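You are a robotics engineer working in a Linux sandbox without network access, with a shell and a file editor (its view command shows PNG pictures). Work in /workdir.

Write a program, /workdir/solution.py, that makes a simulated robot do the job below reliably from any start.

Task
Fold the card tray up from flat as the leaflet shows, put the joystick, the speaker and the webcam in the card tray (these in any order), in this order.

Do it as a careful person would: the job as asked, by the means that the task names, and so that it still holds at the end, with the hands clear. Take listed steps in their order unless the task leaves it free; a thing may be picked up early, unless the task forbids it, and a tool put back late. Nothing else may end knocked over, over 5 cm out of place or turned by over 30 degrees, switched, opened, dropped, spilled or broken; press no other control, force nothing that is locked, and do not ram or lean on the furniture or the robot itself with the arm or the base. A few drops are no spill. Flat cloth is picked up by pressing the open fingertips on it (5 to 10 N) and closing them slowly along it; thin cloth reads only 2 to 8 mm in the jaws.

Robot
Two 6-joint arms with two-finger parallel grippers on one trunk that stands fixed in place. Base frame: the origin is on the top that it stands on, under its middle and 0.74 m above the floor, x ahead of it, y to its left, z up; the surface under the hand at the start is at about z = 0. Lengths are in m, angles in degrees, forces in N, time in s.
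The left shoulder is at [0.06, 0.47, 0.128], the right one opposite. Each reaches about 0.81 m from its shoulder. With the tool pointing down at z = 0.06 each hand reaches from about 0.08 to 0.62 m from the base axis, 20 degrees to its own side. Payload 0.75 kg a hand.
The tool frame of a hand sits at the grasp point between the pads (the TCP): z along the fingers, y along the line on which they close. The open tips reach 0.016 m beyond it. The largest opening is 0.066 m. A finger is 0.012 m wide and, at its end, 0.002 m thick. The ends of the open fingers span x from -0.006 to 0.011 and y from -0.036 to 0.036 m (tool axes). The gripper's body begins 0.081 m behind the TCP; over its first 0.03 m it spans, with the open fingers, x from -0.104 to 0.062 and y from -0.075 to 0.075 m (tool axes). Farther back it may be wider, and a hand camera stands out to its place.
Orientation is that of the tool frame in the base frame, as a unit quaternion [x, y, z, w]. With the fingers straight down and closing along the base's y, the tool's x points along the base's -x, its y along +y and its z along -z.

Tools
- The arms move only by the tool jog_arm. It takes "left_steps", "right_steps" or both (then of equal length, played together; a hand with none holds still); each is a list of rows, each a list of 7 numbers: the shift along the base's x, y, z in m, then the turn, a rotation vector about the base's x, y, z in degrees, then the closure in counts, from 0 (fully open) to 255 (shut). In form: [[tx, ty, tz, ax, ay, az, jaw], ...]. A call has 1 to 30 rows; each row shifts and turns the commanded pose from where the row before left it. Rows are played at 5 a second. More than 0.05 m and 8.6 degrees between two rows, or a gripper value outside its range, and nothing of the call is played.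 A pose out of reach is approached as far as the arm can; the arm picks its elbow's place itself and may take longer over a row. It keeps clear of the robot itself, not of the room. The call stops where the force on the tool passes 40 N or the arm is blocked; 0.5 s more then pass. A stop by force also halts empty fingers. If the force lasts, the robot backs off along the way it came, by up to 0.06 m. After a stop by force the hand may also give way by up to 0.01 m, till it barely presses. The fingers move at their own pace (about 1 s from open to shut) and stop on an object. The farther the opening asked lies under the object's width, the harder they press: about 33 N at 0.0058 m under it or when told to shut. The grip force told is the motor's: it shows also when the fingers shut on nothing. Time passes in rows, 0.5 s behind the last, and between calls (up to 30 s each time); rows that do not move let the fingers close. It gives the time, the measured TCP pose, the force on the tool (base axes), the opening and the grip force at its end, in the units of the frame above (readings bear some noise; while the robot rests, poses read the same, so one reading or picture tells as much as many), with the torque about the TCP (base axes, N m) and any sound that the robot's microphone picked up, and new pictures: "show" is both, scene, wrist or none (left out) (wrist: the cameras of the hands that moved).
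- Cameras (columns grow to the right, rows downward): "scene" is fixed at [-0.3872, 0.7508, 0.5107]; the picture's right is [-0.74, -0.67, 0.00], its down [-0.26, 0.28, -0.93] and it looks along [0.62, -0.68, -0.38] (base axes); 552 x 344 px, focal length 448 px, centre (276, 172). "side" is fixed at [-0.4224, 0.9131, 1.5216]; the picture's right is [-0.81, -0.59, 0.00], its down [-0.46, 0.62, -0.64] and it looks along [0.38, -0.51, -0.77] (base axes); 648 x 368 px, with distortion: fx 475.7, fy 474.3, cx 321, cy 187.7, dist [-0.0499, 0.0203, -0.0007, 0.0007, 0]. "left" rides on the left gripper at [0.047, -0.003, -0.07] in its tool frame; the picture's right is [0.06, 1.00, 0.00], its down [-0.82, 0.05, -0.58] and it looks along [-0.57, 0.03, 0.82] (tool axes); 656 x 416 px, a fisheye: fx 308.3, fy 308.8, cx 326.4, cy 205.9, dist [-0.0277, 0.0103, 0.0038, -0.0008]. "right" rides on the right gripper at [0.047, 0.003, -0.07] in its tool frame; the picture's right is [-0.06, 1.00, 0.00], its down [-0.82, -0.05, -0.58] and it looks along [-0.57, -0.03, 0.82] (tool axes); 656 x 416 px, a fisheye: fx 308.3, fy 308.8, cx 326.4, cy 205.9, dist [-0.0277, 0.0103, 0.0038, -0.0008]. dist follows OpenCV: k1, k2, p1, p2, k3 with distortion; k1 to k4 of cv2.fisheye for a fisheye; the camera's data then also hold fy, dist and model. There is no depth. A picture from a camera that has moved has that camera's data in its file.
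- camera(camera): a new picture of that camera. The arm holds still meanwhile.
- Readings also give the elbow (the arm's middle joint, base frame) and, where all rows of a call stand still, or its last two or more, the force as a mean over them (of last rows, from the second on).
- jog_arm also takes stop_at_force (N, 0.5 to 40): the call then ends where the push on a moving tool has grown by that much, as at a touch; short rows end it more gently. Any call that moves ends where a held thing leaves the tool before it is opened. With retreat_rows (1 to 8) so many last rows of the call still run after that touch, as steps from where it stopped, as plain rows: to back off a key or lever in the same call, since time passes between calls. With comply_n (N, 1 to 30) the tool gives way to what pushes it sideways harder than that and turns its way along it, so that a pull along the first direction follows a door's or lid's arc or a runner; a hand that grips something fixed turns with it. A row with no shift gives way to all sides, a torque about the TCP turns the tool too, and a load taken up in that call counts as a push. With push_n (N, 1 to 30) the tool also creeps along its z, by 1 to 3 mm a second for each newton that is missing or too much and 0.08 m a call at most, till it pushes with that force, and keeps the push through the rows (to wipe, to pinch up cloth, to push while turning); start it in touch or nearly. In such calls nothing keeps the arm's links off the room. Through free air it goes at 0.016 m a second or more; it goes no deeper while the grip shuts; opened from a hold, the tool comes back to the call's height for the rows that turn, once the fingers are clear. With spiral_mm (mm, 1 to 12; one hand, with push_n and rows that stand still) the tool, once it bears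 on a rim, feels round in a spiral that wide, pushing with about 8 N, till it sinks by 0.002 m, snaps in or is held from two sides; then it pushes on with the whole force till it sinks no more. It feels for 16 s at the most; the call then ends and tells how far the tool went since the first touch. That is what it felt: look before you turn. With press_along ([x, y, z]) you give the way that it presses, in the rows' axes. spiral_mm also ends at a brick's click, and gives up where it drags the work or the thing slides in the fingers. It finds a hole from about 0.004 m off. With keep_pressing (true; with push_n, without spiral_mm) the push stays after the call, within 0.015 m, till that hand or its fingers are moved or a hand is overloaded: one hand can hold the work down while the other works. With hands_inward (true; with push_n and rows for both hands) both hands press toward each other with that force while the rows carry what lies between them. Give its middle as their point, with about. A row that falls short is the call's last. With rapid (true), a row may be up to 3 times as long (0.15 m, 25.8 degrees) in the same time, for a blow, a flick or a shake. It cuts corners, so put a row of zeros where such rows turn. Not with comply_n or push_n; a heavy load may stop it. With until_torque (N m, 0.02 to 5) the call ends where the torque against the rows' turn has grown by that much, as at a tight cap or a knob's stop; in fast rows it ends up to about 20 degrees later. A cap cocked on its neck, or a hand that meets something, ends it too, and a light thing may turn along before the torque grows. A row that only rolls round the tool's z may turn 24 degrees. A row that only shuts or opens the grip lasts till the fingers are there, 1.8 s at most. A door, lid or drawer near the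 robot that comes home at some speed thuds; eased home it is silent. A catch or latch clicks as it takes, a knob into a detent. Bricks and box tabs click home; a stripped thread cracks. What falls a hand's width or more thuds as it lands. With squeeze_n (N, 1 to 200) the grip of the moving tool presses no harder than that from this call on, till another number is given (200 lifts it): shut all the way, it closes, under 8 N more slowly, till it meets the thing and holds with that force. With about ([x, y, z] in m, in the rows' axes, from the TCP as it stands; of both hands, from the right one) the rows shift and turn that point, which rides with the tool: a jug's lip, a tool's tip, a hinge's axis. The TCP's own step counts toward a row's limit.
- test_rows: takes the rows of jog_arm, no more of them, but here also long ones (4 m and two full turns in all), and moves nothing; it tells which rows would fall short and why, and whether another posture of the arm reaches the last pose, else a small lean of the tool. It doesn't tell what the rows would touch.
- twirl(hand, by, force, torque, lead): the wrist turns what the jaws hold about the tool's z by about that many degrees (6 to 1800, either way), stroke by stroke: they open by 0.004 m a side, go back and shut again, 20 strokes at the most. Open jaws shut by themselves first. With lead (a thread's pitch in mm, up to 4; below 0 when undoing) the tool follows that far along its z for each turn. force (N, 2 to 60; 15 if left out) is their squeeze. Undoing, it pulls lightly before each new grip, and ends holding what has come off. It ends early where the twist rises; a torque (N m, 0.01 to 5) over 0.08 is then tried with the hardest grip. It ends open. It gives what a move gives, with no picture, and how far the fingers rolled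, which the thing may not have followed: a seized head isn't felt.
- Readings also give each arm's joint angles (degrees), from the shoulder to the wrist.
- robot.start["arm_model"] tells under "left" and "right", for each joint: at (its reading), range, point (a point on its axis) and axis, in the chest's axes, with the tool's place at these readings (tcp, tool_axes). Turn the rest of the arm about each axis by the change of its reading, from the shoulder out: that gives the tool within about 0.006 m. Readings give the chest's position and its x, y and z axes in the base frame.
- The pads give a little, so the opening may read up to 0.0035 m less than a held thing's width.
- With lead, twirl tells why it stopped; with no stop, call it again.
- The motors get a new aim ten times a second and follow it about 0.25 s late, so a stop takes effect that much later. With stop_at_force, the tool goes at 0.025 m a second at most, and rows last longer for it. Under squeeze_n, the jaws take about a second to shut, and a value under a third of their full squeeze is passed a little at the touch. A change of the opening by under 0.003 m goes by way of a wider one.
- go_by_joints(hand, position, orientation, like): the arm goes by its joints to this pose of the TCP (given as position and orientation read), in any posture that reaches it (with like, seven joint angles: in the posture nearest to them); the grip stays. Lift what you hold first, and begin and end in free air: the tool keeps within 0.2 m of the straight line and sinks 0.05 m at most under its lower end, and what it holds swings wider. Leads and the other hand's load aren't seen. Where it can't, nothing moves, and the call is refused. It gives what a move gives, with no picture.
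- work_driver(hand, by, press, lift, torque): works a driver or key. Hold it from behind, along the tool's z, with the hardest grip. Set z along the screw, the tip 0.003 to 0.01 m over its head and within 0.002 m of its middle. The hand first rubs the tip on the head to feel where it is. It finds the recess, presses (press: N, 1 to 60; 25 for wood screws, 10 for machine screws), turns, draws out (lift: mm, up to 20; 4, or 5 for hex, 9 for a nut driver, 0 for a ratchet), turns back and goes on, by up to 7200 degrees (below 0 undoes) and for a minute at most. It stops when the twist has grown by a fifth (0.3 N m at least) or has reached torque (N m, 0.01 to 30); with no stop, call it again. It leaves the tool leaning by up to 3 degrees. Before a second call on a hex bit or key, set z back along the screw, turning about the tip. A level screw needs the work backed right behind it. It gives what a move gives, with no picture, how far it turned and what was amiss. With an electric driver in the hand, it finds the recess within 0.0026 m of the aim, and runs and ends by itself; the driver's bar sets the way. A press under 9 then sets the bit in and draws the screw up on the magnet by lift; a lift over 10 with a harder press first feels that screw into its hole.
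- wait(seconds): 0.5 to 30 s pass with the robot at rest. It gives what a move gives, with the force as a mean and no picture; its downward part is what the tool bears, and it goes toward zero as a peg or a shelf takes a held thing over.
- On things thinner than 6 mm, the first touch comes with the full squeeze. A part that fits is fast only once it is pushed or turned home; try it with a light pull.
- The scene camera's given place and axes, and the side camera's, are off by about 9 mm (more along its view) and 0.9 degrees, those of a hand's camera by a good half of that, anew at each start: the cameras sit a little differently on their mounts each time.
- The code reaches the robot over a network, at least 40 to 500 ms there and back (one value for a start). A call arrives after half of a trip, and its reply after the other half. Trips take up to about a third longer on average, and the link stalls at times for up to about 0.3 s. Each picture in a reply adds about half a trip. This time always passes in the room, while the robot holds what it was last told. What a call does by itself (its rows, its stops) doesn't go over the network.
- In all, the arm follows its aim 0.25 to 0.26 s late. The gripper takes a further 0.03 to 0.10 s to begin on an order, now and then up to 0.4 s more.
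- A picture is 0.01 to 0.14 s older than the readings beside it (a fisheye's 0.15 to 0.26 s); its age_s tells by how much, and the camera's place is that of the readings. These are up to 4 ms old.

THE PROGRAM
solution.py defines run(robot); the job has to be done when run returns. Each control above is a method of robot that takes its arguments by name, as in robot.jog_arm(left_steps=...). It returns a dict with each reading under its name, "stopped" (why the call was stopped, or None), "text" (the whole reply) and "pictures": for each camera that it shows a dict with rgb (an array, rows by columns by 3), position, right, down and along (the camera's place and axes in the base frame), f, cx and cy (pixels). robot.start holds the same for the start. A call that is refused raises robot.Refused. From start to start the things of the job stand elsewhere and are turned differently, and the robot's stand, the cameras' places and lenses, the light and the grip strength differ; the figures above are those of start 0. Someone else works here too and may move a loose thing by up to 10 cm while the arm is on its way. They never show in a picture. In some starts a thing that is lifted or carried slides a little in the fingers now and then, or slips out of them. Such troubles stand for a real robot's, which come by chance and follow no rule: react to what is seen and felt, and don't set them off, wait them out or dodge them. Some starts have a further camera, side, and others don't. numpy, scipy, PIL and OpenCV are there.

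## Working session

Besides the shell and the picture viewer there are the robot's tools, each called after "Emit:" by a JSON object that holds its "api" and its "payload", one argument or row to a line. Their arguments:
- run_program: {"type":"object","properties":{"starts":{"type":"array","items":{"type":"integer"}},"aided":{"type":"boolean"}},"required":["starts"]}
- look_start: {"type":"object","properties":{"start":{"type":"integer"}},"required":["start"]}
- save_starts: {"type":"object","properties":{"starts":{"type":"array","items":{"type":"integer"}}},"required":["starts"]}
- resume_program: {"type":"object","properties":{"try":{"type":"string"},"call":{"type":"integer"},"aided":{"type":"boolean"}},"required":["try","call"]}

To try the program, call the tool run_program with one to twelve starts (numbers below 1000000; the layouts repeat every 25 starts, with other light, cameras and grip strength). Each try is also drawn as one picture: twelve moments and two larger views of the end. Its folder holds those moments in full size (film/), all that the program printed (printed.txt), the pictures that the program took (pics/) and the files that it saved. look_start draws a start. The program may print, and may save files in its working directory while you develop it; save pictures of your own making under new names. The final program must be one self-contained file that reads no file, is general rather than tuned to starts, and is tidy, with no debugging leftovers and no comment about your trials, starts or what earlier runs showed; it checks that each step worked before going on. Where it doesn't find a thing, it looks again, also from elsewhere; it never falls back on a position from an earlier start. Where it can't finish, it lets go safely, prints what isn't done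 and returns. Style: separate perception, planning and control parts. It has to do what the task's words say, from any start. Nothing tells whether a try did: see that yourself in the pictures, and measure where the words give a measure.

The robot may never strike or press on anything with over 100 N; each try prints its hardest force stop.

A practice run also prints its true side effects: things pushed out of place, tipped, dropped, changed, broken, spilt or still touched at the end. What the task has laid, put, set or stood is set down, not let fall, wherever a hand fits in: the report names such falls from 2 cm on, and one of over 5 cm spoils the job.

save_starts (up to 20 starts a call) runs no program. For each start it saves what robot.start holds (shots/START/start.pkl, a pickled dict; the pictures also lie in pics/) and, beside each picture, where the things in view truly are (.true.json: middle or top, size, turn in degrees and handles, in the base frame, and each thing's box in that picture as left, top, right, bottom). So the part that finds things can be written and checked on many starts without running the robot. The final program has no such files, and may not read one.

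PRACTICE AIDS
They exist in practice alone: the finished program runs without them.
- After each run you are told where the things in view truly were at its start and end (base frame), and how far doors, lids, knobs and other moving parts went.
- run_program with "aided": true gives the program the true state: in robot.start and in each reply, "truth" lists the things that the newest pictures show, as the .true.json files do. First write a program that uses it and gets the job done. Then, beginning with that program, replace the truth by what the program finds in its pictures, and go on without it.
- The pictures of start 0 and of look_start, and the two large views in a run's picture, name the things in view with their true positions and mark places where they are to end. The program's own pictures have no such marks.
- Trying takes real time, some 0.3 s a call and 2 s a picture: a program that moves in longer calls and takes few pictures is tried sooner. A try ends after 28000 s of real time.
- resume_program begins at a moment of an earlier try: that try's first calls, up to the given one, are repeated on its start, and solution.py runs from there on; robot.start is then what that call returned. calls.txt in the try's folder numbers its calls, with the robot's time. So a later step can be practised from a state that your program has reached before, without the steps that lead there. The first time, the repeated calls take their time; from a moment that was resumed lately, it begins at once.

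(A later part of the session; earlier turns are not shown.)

```bash
cd /workdir && cat src/a_base.py src/b_card.py src/b2_arm.py src/c_picture.py src/e_rig.py; cat dev/h.py dev/y1.py dev/y5.py dev/y2.py; cat dev/ed.py dev/odd.sh
```

```text
import copy
import re
from collections import Counter
from contextlib import suppress
from dataclasses import dataclass, field, replace
from itertools import product

import cv2
import numpy as np
from scipy.optimize import least_squares
from scipy.spatial.transform import Rotation

MM = 0.001
HANDS = ('left', 'right')
SIGN = {'left': 1, 'right': -1}
X, Y, Z = np.eye(3)


class Failure(Exception):
    """A step of the job could not be done."""


class GiveUp(Exception):
    """There is no use in going on."""


# ---------------------------------------------------------------------------
# Geometry
# ---------------------------------------------------------------------------

def unit(v):
    v = np.asarray(v, float)
    return v / np.linalg.norm(v)


def rotvec_matrix(v):
    return cv2.Rodrigues(np.asarray(v, float))[0]


def matrix_rotvec(R):
    return Rotation.from_matrix(R).as_rotvec()


def turn(axis, degrees):
    return rotvec_matrix(np.asarray(axis, float) * np.radians(degrees))


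def pose(R=None, p=(0, 0, 0)):
    T = np.eye(4)
    T[:3, :3] = np.eye(3) if R is None else R
    T[:3, 3] = p
    return T


def inverse(T):
    return pose(T[:3, :3].T, -T[:3, :3].T @ T[:3, 3])


def apply(T, points):
    return np.asarray(points, float) @ T[:3, :3].T + T[:3, 3]


def twist(x):
    """Pose from a shift and a rotation vector."""
    return pose(rotvec_matrix(x[3:]), x[:3])


def untwist(T):
    return np.r_[T[:3, 3], matrix_rotvec(T[:3, :3])]


def planar(x, y, yaw):
    return pose(rotvec_matrix(Z * yaw), (x, y, 0))


def hinge(point, axis, degrees):
    R = turn(axis, degrees)
    return pose(R, point - R @ point)


def tool_axes(along, closing):
    """Orientation of a tool whose fingers point along one way and close along another."""
    z = unit(along)
    y = unit(closing - z * np.dot(closing, z))
    return np.column_stack([np.cross(y, z), y, z])


# ---------------------------------------------------------------------------
# The card blank. Its frame: origin on the table under the middle of the floor,
# x from the front wall to the back wall, y from the right end to the left end.
# ---------------------------------------------------------------------------

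THICKNESS = 1.5 * MM
HALF_WIDTH = 66.0 * MM      # creases of the long walls
HALF_LENGTH = 95.8 * MM     # creases of the end walls
EAR_CREASE = 93.4 * MM
WALL_HEIGHT = 47.2 * MM
FLAP_EDGE = 193.4 * MM

WALL_SIGN = {'front': -1, 'back': 1}
CREASES = ('front', 'back', 'left front', 'left back', 'right front', 'right back',
           'left outer', 'left top', 'left inner', 'right outer', 'right top', 'right inner')
EARS = CREASES[2:6]
CREASE = {name: i for i, name in enumerate(CREASES)}


class Panel:
    """A stiff part of the blank: its outline when flat (mm) and the crease it turns about."""

    def __init__(self, name, outline, parent=None, point=(0, 0), axis=X):
        self.name, self.parent, self.axis = name, parent, np.asarray(axis, float)
        self.point = np.array([point[0] * MM, point[1] * MM, THICKNESS / 2])
        corners = np.array(outline, float) * MM
        if cv2.contourArea(np.float32(outline), True) < 0:
            corners = corners[::-1]
        rim, marks, normals = [], [], []
        for a, b in zip(corners, np.roll(corners, -1, axis=0)):
            length = np.linalg.norm(b - a)
            n = max(1, round(length / (5 * MM)))
            rim += [a + (b - a) * k / n for k in range(n)]
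            if length > 10 * MM:
                marks += [a + (b - a) * (k + 0.5) / n for k in range(n)]
                normals += [np.array([b[1] - a[1], a[0] - b[0]]) / length] * n
        self.corners, self.rim, self.marks = (np.c_[v, np.full(len(v), THICKNESS / 2)] for v in (corners, rim, marks))
        self.normals = np.c_[normals, np.zeros(len(normals))]
        self.tangents = np.cross(Z, self.normals)


def blank_panels():
    def strip(sy, near, far, near_half, far_half):
        return [(-near_half, sy * near), (near_half, sy * near), (far_half, sy * far), (-far_half, sy * far)]

    panels = [Panel('floor', strip(1, -95.8, 95.8, 66, 66))]
    ear = [(68.7, 93.4), (111.7, 93.4), (109.3, 130), (96, 155), (72, 155), (68.7, 151.5)]
    for wall, sx in WALL_SIGN.items():
        outline = [(sx * 66, -93.4), (sx * 113.2, -93.4), (sx * 113.2, 93.4), (sx * 66, 93.4)]
        panels.append(Panel(wall, outline, 'floor', (sx * 66, 0), -sx * Y))
        for end, sy in SIGN.items():
            outline = [(sx * x, sy * y) for x, y in ear]
            panels.append(Panel(f'{end} {wall}', outline, wall, (0, sy * 93.4), sy * X))
    for end, sy in SIGN.items():
        parent = 'floor'
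        for part, near, far, halves in (('outer', 95.8, 142.7, (66.7, 66.7)),
                                        ('top', 142.7, 147.4, (64, 63.8)),
                                        ('inner', 147.4, 193.4, (63.8, 61))):
            name = f'{end} {part}'
            panels.append(Panel(name, strip(sy, near, far, *halves), parent, (0, sy * near), sy * X))
            parent = name
    return panels


PANELS = blank_panels()
CARRIED = {panel.name: [index] for index, panel in enumerate(PANELS)}
for _panel in PANELS[:0:-1]:
    CARRIED[_panel.parent] += CARRIED[_panel.name]


def panel_poses(angles):
    """Where each panel is, in the card's frame, with the creases bent by these angles."""
    poses = {'floor': np.eye(4)}
    for panel in PANELS[1:]:
        poses[panel.name] = poses[panel.parent] @ hinge(panel.point, panel.axis, angles[CREASE[panel.name]])
    return poses


# ---------------------------------------------------------------------------
# The arms: waist, shoulder, elbow, forearm roll, wrist pitch, wrist roll
# ---------------------------------------------------------------------------

UPPER_ARM = np.array([0.06, 0, 0.3])
FOREARM = 0.3
WRIST_TO_TCP = 0.2
JOINT_RANGE = np.radians([[-175, -104, 2, -175, -105, -175], [175, 70, 178, 175, 126, 175]])
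FULL_OPENING = 0.066
TIP = np.array([3.5 * MM, 0, 15.6 * MM])    # middle of the end of the shut fingers, in the tool frame
TIP_HALF_WIDTH = 5 * MM


def forward(shoulder, q):
    """Tool pose and Jacobian at these joint angles."""
    waist = rotvec_matrix(Z * q[0])
    upper = waist @ rotvec_matrix(Y * q[1])
    fore = upper @ rotvec_matrix(Y * (q[2] - np.pi / 2))
    rolled = fore @ rotvec_matrix(X * q[3])
    pitched = rolled @ rotvec_matrix(Y * q[4])
    flange = pitched @ rotvec_matrix(X * q[5])
    elbow = shoulder + upper @ UPPER_ARM
    wrist = elbow + fore[:, 0] * FOREARM
    tcp = wrist + flange[:, 0] * WRIST_TO_TCP
    axes = np.array([Z, waist[:, 1], waist[:, 1], fore[:, 0], rolled[:, 1], flange[:, 0]])
    levers = tcp - np.array([shoulder, shoulder, elbow, wrist, wrist, wrist])
    R = np.column_stack([-flange[:, 2], flange[:, 1], flange[:, 0]])
    return pose(R, tcp), np.hstack([np.cross(axes, levers), axes]).T


def pose_error(goal, T):
    return np.r_[goal[:3, 3] - T[:3, 3], matrix_rotvec(goal[:3, :3] @ T[:3, :3].T)]


def moved(T, way):
    """A pose shifted and turned along the base's axes."""
    return pose(rotvec_matrix(way[3:]) @ T[:3, :3], T[:3, 3] + way[:3])


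def solve_joints(shoulder, goal, q):
    """The joint angles near q that put the tool at the goal."""
    for _ in range(40):
        T, J = forward(shoulder, q)
        error = pose_error(goal, T)
        if np.abs(error).max() < 1e-5:
            return q
        step = np.linalg.solve(J.T @ J + 1e-6 * np.eye(6), J.T @ error)
        q = q + step * min(1, 0.4 / np.abs(step).max())
    raise Failure('a pose is out of reach')


def wrist_bend(wrists, along):
    """The angles between forearm and fingers (degrees), for places of the wrist from the shoulder."""
    reach, radius = np.linalg.norm(wrists, axis=1), np.linalg.norm(wrists[:, :2], axis=1)
    corner = np.arccos(np.clip((reach ** 2 + FOREARM ** 2 - UPPER_ARM @ UPPER_ARM) / (2 * reach * FOREARM), -1, 1))
    slope = np.arctan2(wrists[:, 2], radius) - corner
    forearms = np.c_[wrists[:, :2] * (np.cos(slope) / radius)[:, None], np.sin(slope)]
    return np.degrees(np.arccos(np.clip((forearms * along).sum(axis=1), -1, 1)))


def fingertip(side=0, opening=0.0):
    """The end of one finger's inner face (side +1 or -1 along the tool's y), in the tool frame."""
    return TIP + Y * side * opening / 2


def tool_at(point, R, tip=TIP):
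    """The tool pose that puts a point of the tool at a place."""
    return pose(R, np.asarray(point, float) - R @ tip)


# ---------------------------------------------------------------------------
# Perception: pictures
# ---------------------------------------------------------------------------

TABLE_COLOUR = np.array([215.0, 191.0, 152.0])
YELLOW = 0.48       # between the table's yellowness and the card's


class Picture:
    """A picture with its lens. Camera axes: x to the right, y down, z along the view."""

    def __init__(self, data, gains=(1, 1, 1)):
        self.rgb = cv2.GaussianBlur(np.float32(np.asarray(data['rgb']) * gains), (0, 0), 0.7)
        self.height, self.width = self.rgb.shape[:2]
        self.focal = np.array([data['f'], data.get('fy', data['f'])], float)
        self.centre = np.array([data['cx'], data['cy']], float)
        self.dist = np.array(data.get('dist', np.zeros(5)), float)
        self.fisheye = data.get('model') == 'fisheye'
        u, _, vt = np.linalg.svd(np.column_stack([data['right'], data['down'], data['along']]))
        self.told_pose = pose(u @ vt, data['position'])
        red, green, blue = np.moveaxis(self.rgb, -1, 0)
        self.brightness = self.rgb.max(axis=-1)
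        self.yellowness = 1 - (2 * blue + 8) / (red + green + 8) - np.float32(np.interp(self.brightness, (80, 150), (0.09, 0)))
        self.yellowness[green < 0.55 * red] = 0
        dark = np.uint8((self.brightness < 75) & (self.yellowness < 0.25))
        self.hidden = cv2.dilate(cv2.morphologyEx(dark, cv2.MORPH_OPEN, np.ones((5, 5))), np.ones((5, 5))) > 0
        evidence = np.interp(self.yellowness, (0.08, 0.14, YELLOW - 0.08, YELLOW + 0.08), (-0.5, -1, -1, 1))
        lit = np.where(evidence > 0, 1, np.interp(self.brightness, (70, 105), (0, 1)))
        self.card_evidence = np.float32(evidence * lit * ~self.hidden)

    def table_gains(self):
        """Gains that undo the camera's colour cast, from a picture that shows mostly table."""
        table = (self.brightness > 110) & (self.yellowness > 0.03) & (self.yellowness < 0.47)
        return TABLE_COLOUR / np.median(self.rgb[table], axis=0) if table.any() else np.ones(3)

    def project(self, points):
        x, y, z = np.moveaxis(np.asarray(points, float), -1, 0)
        k = self.dist
        if self.fisheye:
            r = np.hypot(x, y) + 1e-12
            t = np.minimum(np.arctan2(r, z), 1.7)
            t2 = t * t
            scale = t * (1 + t2 * (k[0] + t2 * (k[1] + t2 * (k[2] + t2 * k[3])))) / r
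            x, y = x * scale, y * scale
        else:
            x, y = x / np.maximum(z, 1e-3), y / np.maximum(z, 1e-3)
            r2 = np.minimum(x * x + y * y, 2.0)
            scale = 1 + r2 * (k[0] + r2 * (k[1] + r2 * k[4]))
            x, y = (x * scale + 2 * k[2] * x * y + k[3] * (r2 + 2 * x * x),
                    y * scale + k[2] * (r2 + 2 * y * y) + 2 * k[3] * x * y)
        return np.stack([x, y], axis=-1) * self.focal + self.centre

    def rays(self, pixels):
        """Unit directions through pixels of a fisheye."""
        xy = (np.asarray(pixels, float) - self.centre) / self.focal
        bent = np.linalg.norm(xy, axis=-1, keepdims=True) + 1e-12
        t, k = bent, self.dist
        for _ in range(8):
            t2 = t * t
            t = bent / (1 + t2 * (k[0] + t2 * (k[1] + t2 * (k[2] + t2 * k[3]))))
        return np.concatenate([xy / bent * np.sin(t), np.cos(t)], axis=-1)

    def shows(self, pixels, margin=3):
        u, v = np.moveaxis(pixels, -1, 0)
        inside = (u > margin) & (v > margin) & (u < self.width - 1 - margin) & (v < self.height - 1 - margin)
        if self.fisheye:
            inside &= np.linalg.norm(pixels - self.centre, axis=-1) < 0.49 * self.width - margin
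        return inside

    @staticmethod
    def sample(image, pixels):
        pixels = np.float32(pixels)
        if not pixels.size:
            return np.zeros(pixels.shape[:-1], np.float32)
        grid = pixels if pixels.ndim == 3 else pixels[:, None]
        values = cv2.remap(image, grid[..., 0], grid[..., 1], cv2.INTER_LINEAR, borderMode=cv2.BORDER_REPLICATE)
        return values if pixels.ndim == 3 else values[:, 0]


# ---------------------------------------------------------------------------
# Control: moving soft arms to true poses
# ---------------------------------------------------------------------------

# How far each joint lags behind its command (radians): a fixed part, and a part per metre of the hand's lever.
JOINT_FRICTION = np.radians([[0.32, 0.03, 0.44, 0.15, 0.09, 0.35], [0, 1.43, 0, 0, 0, 0]])
JOINT_SAG = np.radians([[0, 0.3, 0, 0, 0, 0], [0, 2.9, 2.0, 0, 5.5, 0]])
JOINT_STIFFNESS = np.array([115, 290, 250, 30, 50, 15.0])            # N m per radian
ROW_TIME = 0.2
FULL_SQUEEZE = 200
MOST_TIME = 3000


class Arm:
    def __init__(self, hand, start):
        self.hand = hand
        self.shoulder = np.array(start['arm_model'][hand]['point'][1]) + start['chest position']
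        self.offsets = np.zeros(6)
        self.read(start)
        self.told_mount = inverse(self.read_pose) @ Picture(start['pictures'][hand]).told_pose
        self.mount = self.told_mount
        self.gains = None
        self.command = self.read_pose
        self.aim = self.tool
        self.opening = FULL_OPENING
        self.push = np.zeros(3)
        self.heading = np.zeros(6)
        self.trim = np.zeros(6)

    def read(self, reply):
        hand = self.hand
        self.read_pose = pose(Rotation.from_quat(reply[f'{hand}_orientation']).as_matrix(), reply[f'{hand}_position'])
        q = np.radians(reply[f'{hand}_joint angles'])[[0, 1, 3, 4, 5, 6]]
        q[[0, 3, 5]] *= -SIGN[hand]
        try:
            self.joints = solve_joints(self.shoulder, self.read_pose, q)
        except Failure:
            self.joints = q
        self.width = reply[f'{hand}_grip_width']
        self.grip = reply[f'{hand}_grasp_force']
        self.wrench = np.r_[reply[f'{hand}_ft_force'], reply[f'{hand}_ft_torque']]

    @property
    def tool(self):
        return forward(self.shoulder, self.joints + self.offsets)[0]

    def camera_at(self, joints):
        return forward(self.shoulder, joints + self.offsets)[0] @ self.mount

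    def lag(self, q, wrench, heading):
        """How far the joints stay behind their command by sag, by a load on the world and by friction."""
        T, J = forward(self.shoulder, q)
        levers = J[2] + np.cross(J[3:].T, -0.12 * T[:3, 2])[:, 2]
        sag = JOINT_SAG[0] + JOINT_SAG[1] * levers
        friction = JOINT_FRICTION[0] + JOINT_FRICTION[1] * np.abs(levers)
        return sag + J.T @ wrench / JOINT_STIFFNESS + friction * heading

    def learn_trim(self):
        """In free air, notes what the joints lag beyond what was foreseen."""
        lag = solve_joints(self.shoulder, self.command, self.joints) - self.joints
        self.trim = lag - self.lag(self.joints, np.zeros(6), self.heading)

    def commands_for(self, steps):
        """Poses and closures that lead through the steps, each ahead of its aim by sag, friction and load."""
        commands = []
        q = solve_joints(self.shoulder, self.aim, self.joints + self.offsets)
        for step in steps:
            start, goal = self.aim, self.aim if step.pose is None else step.pose
            push = np.zeros(3) if step.push is None else step.push
            self.opening = self.opening if step.opening is None else step.opening
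            way = pose_error(goal, start)
            pace = min(1.0, step.speed / 0.12)
            count = max(step.rows, int(np.ceil(np.linalg.norm(way[:3]) / (step.speed * ROW_TIME) - 1e-6)),
                        int(np.ceil(np.degrees(np.linalg.norm(way[3:])) / (2 + 4.5 * pace) - 1e-6)))
            for share in np.arange(1, count + 1) / count:
                aim = moved(start, way * share)
                q, before = solve_joints(self.shoulder, aim, q), q
                self.heading = np.clip(self.heading + (q - before) / np.radians(0.03), -1, 1)
                force = self.push + (push - self.push) * share
                lead = self.lag(q, np.r_[force, np.cross(aim[:3, :3] @ TIP, force)], self.heading) + self.trim
                commands.append((forward(self.shoulder, q - self.offsets + lead)[0], self.closure))
            self.aim, self.push = goal, push
        return commands

    def row_to(self, command, closure):
        """The row toward a commanded pose, as far as one row may go."""
        way = pose_error(command, self.command)
        way /= max(1, np.linalg.norm(way[:3]) / 0.049, np.degrees(np.linalg.norm(way[3:])) / 8.5)
        self.command = moved(self.command, way)
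        return np.r_[way[:3], np.degrees(way[3:])].tolist() + [closure]

    @property
    def closure(self):
        return int(round(255 * (1 - self.opening / FULL_OPENING)))


class Rig:
    """The robot, moved by true tool poses."""

    def __init__(self, robot):
        self.robot = robot
        self.arms = {hand: Arm(hand, robot.start) for hand in HANDS}
        self.reply = robot.start
        self.adrift = set()
        self.clicks = 0
        self.deadline = robot.start['time'] + MOST_TIME

    def take(self, reply):
        self.reply = reply
        self.clicks += sum(line.count('click') for line in reply['text'].splitlines() if line.startswith('heard'))
        for arm in self.arms.values():
            arm.read(reply)
        return reply

    def anchor(self, hand, goal):
        """Goes by the joints, which leaves the commanded pose known."""
        arm = self.arms[hand]
        before = arm.joints
        self.take(self.robot.go_by_joints(hand=hand, position=goal[:3, 3].tolist(),
                                          orientation=Rotation.from_matrix(goal[:3, :3]).as_quat().tolist()))
        arm.command, arm.aim, arm.heading = goal, arm.tool, np.sign(arm.joints - before)
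        arm.push, arm.trim = np.zeros(3), np.zeros(6)
        self.adrift.discard(hand)

    def anchor_adrift(self):
        """Anchors the hands whose commanded pose a stop has left unknown. They must be in free air."""
        for hand in sorted(self.adrift):
            with suppress(self.robot.Refused):
                self.anchor(hand, moved(self.arms[hand].read_pose, np.r_[0, 0, 0.02, 0, 0, 0]))

    def move(self, ways, squeeze=None, rest=0, show=False, carrying=False):
        """Plays each hand's steps, together. A thing that leaves the fingers ends the move only while carrying."""
        if self.reply['time'] > self.deadline:
            raise GiveUp('it takes too long')
        try:
            commands = {hand: self.arms[hand].commands_for(steps) for hand, steps in ways.items()}
            count = max(map(len, commands.values())) + rest
            for own in commands.values():
                own += own[-1:] * (count - len(own))
            idle = {hand: [(arm.command, arm.closure)] * count for hand, arm in self.arms.items() if hand not in ways}
            played = 0
            while played < count:
                stop = self.play({hand: own[played:played + 30] for hand, own in commands.items()},
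                                 None if played else squeeze, show and played + 30 >= count)
                if stop and (carrying or 'left the tool' not in stop):
                    raise Failure(stop)
                commands.update(idle if stop else {})
                played += int(re.search(r'row (\d+)', stop).group(1)) if stop else 30
        except Failure:
            for arm in self.arms.values():
                arm.aim, arm.push = arm.tool, np.zeros(3)
            raise

    def play(self, commands, squeeze, show):
        """One call of rows. Returns why it was cut short, if it was."""
        before = {hand: self.arms[hand].command for hand in commands}
        call = {f'{hand}_steps': [self.arms[hand].row_to(*command) for command in own]
                for hand, own in commands.items()}
        call.update({'squeeze_n': squeeze} if squeeze else {}, **({'show': 'wrist'} if show else {}))
        try:
            reply = self.take(self.robot.jog_arm(**call))
        except self.robot.Refused as refusal:
            for hand, command in before.items():
                self.arms[hand].command = command
            return f'a move was refused: {refusal}'
        stop = reply['stopped'] or next((line for line in reply['text'].splitlines() if 'out of reach' in line), None)
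        for arm in self.arms.values() if stop else ():
            arm.command = arm.read_pose
            self.adrift.add(arm.hand)
        return stop

    def can_reach(self, hand, steps):
        """Whether a hand could go through some steps without falling short or meeting the robot."""
        arm = self.arms[hand]
        try:
            commands = [command for command, _ in copy.copy(arm).commands_for(steps)]
            stops = [commands[k] for k in np.unique(np.linspace(0, len(commands) - 1, 30).astype(int))]
            ways = [pose_error(goal, start) for start, goal in zip([arm.command] + stops, stops)]
            rows = [np.r_[way[:3], np.degrees(way[3:])].tolist() + [arm.closure] for way in ways]
            return 'short by' not in self.robot.test_rows(**{f'{hand}_steps': rows})['text']
        except (Failure, self.robot.Refused):
            return False

    def recover(self):
        """After a move that was cut short: eases the grips, lifts the hands clear and draws them apart."""
        for hand, arm in self.arms.items():
            arm.aim, arm.trim = arm.tool, np.zeros(6)
            up = rise(arm.aim)
            aside = Step(moved(up.pose, np.r_[0, SIGN[hand] * 0.03, 0, 0, 0, 0]))
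            for steps in ([Step(opening=min(FULL_OPENING, arm.width + 0.015), rows=3), up], [aside]):
                with suppress(Failure):
                    self.move({hand: steps}, squeeze=FULL_SQUEEZE)
        self.adrift.update(HANDS)
        self.anchor_adrift()

    def wait(self, seconds):
        self.take(self.robot.wait(seconds=seconds))

    def settle(self, hands, tolerance=0.8 * MM, tries=3):
        """Corrects free hands until they stand at their aims."""
        for _ in range(tries):
            ways = {}
            for hand in hands:
                arm = self.arms[hand]
                arm.learn_trim()
                error = pose_error(arm.aim, arm.tool)
                if np.linalg.norm(error[:3]) > tolerance or np.linalg.norm(error[3:]) > tolerance / 0.1:
                    ways[hand] = [Step(arm.aim)]
                    arm.aim = arm.tool
            if not ways:
                return
            self.move(ways, rest=1)

    def view(self, hand):
        """The picture that came with the last move, or else a new one."""
        if hand not in self.reply.get('pictures', {}):
            self.reply = {**self.reply, 'pictures': self.robot.camera(camera=hand)['pictures']}
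        arm, data = self.arms[hand], self.reply['pictures'][hand]
        if arm.gains is None:
            arm.gains = Picture(data).table_gains()
        return View(Picture(data, arm.gains), arm.camera_at(arm.joints), hand, arm.joints, arm.width)


import os,pickle,builtins,time,traceback
np.set_printoptions(precision=1,suppress=True,linewidth=200)
import re
START=int(re.findall(r'start(\d+)',os.getcwd()+' start0')[0])
def print(*a):
    with open('log.txt','a') as f: builtins.print(*a,file=f)
TRUTH={}; FRESH=set(); NPIC=[0]
SHORT={c:''.join(w[0] for w in c.split()) for c in CREASES}
def _note(rep):
    t=rep.get('truth')
    if t:
        if isinstance(t,dict): t=t.get('things',t)
        FRESH.clear()
        for x in t: TRUTH[x['name']]=x; FRESH.add(x['name'])
def tname(c):
    return 'card tray '+(c+' wall' if c in('front','back') or c.endswith(('outer','inner')) else c.replace('top','wall top') if c.endswith('top') else c+' ear')
def tangle(c): return TRUTH.get(tname(c),{}).get('now',0.0)
def tstate():
    c=TRUTH.get('card tray')
    if not c: return ''
    return '(%.0f %.0f %.0f y%.0f t%.0f) '%(*(np.array(c['centre'])*1e3),c['yaw']+90,c['tilt'])+' '.join('%s%s%.0f'%(SHORT[k],'=' if tname(k) in FRESH else '~',tangle(k)) for k in CREASES if abs(tangle(k))>1.6)
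_take=Rig.take
LAST=[{'text':''}]
LIMIT=[1150]
class TimeUp(BaseException): pass
def take(s,rep):
    if rep['time']>LIMIT[0]: raise TimeUp()
    for l in rep.get('text','').split('\n'):
        if any(w in l.lower() for w in('sound','click','thud','heard')) or l.startswith('stopped'): print('  >>',l[:90])
    LAST[0]=rep; _note(rep); return _take(s,rep)
Rig.take=take
_view=Rig.view
def view(s,hand):
    v=_view(s,hand); NPIC[0]+=1
    pickle.dump(dict(pic=s.reply['pictures'][hand],camera=v.camera,hand=hand,joints=v.joints,opening=v.opening,truth=copy.deepcopy(TRUTH),fresh=set(FRESH),time=s.reply['time'],mount=s.arms[hand].mount,offsets=s.arms[hand].offsets),open('v%03d.pkl'%NPIC[0],'wb'))
    return v
Rig.view=view
def say(rig,tag,*hands):
    o='%.0f %s'%(rig.reply['time'],tag)
    for h in hands:
        a=rig.arms[h]; e=pose_error(a.tool,a.aim); o+=' %s e%s F%s w%.0f g%.0f'%(h[0],(e[:3]*1e3).round().astype(int),a.wrench[:3].round().astype(int),a.width*1e3,a.grip)
    extra=[x for x in rig.reply['text'].split('\n') if not x.startswith(('stopped','left_','right_','time','chest','truth','left joints','right joints','stops so')) and 'picture' not in x]
    print(o.replace('[ ','[').replace('  ',' '),tstate(),*[x[:160] for x in extra])
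def guarded(f):
    def run(robot):
        _note(robot.start)
        try: f(robot)
        except BaseException: print(' '.join(l.strip().split(', ',1)[1] for l in traceback.format_exc().split('\n') if 'File' in l),traceback.format_exc().split('\n')[-2][:120],[l[:200] for l in LAST[0]['text'].split('\n') if 'reach' in l],tstate())
    return run
def estate(card): return '(%.0f %.0f y%.0f) '%tuple(card.place*[1e3,1e3,57.3])+' '.join('%s=%.0f'%(SHORT[k],card.angle(k)) for k in CREASES if abs(card.angle(k))>2.5)
def mismatch(card): return ' '.join('!%s%.0f'%(SHORT[k],card.angle(k)) for k in CREASES if tname(k) in FRESH and abs(card.angle(k)-tangle(k))>7)
_cal=calibrate
def calibrate(arms,sightings,place):
    r=_cal(arms,sightings,place); print('misfit %.2f'%r[2],len(sightings)); return r
def logged(name):
    f=getattr(Folder,name)
    def g(s,*a,**k):
        if name!='inspect': print('%.0f'%s.rig.reply['time'],name,*[x*[1e3,1e3,57.3] if isinstance(x,np.ndarray) else x for x in a],'call',NCALL[0],'v%d'%(NPIC[0]+1))
        r=f(s,*a,**k)
        if name=='inspect': print('    ->',s.card.place*[1e3,1e3,57.3],tstate() if TRUTH else estate(s.card),mismatch(s.card))
        return r
    setattr(Folder,name,g)
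for n in 'inspect slide raise_wall fold_wall fold_ears raise_flap ease_flap stand_flap crease_flap tuck_flap seat_flap'.split(): logged(n)
NCALL=[0]; _t2=Rig.take
def t2(s,r): NCALL[0]+=1; return _t2(s,r)
Rig.take=t2
_go=Folder.go
def go(s,hand,steps,**how):
    _go(s,hand,steps,**how); a=s.rig.arms[hand]; e=pose_error(a.tool,a.aim)
    with open('moves.txt','a') as f: builtins.print(NCALL[0],'%.0f'%s.rig.reply['time'],hand[0],len(steps),'e',(e[:3]*1e3).round(),'F',a.wrench[:3].round(),'w%.1f g%.0f'%(a.width*1e3,a.grip),tstate(),file=f)
Folder.go=go
def pstate(): return ' '.join('%s(%.0f %.0f %.0f y%.0f t%.0f)'%(n[:2],*np.array(t['centre'])*1e3,t['yaw'],t['tilt']) for n in('joystick','speaker','webcam') for t in [TRUTH.get(n)] if t)
_pg=Packer.go
def pg(s,steps,**how):
    _pg(s,steps,**how); a=s.arm; e=pose_error(a.tool,a.aim)
    with open('moves.txt','a') as f: builtins.print(NCALL[0],'%.0f'%s.rig.reply['time'],'P',len(steps),'v%d'%NPIC[0],(apply(a.tool,TIP)*1e3).round(),'e',(e[:3]*1e3).round(),'F',a.wrench[:3].round(),'w%.1f g%.0f'%(a.width*1e3,a.grip),pstate(),file=f)
Packer.go=pg
_mp=Packer.move_part
def mp(s,parts,spot):
    print('%.0f'%s.rig.reply['time'],'move_part',*['%s%s%.2f'%(n[:2],(p.centre*1e3).round(),p.likeness) for n,p in parts.items()],'to',(spot*1e3).round(),'call',NCALL[0],'v%d'%(NPIC[0]+1)); _mp(s,parts,spot); print('    -> []',pstate())
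Packer.move_part=mp

_cg=Packer.choose_grip
def cg(s,*a):
    t=s.rig.reply['time']; g=_cg(s,*a); print('  grip yaw %.0f tilt %.0f'%(np.degrees(g.yaw),g.tilt),a[0].look.name,(a[0].centre*1e3).round()); return g
Packer.choose_grip=cg
LIMIT[0]=1400
Folder.MOST_TRIES=7; Packer.MOST_TRIES=7
_pk=Packer.pack
def pk(s): print("folded %.0f"%s.rig.reply["time"],s.folder.latched); _pk(s); print("packed %.0f"%s.rig.reply["time"])
Packer.pack=pk
run=guarded(run)
def sub(f,a,b,n=1):
    s=open(f).read(); assert s.count(a)>=1,(f,a); open(f,'w').write(s.replace(a,b) if n==0 else s.replace(a,b,n))
P='/workdir/src/f_plan.py'; G='/workdir/src/g_job.py'; R='/workdir/src/e_rig.py'; F='/workdir/src/d_fit.py'; D2='/workdir/src/d2_read.py'; D3='/workdir/src/d3_scene.py'
#!/bin/bash
# only what is out of the ordinary
for d in runs/$1*; do echo "== $d"; grep -v '^    ->\|grip yaw\| slide \|click, click' $d/log.txt | sed -E 's/ call [0-9]+ v[0-9]+//; s/move_part.*/mp/' | grep -vE '(raise_wall|fold_wall|raise_flap|fold_ears|stand_flap|crease_flap|tuck_flap) [a-z]+ 0$' | cut -c1-130 | tr '\n' ';'; echo; done
```

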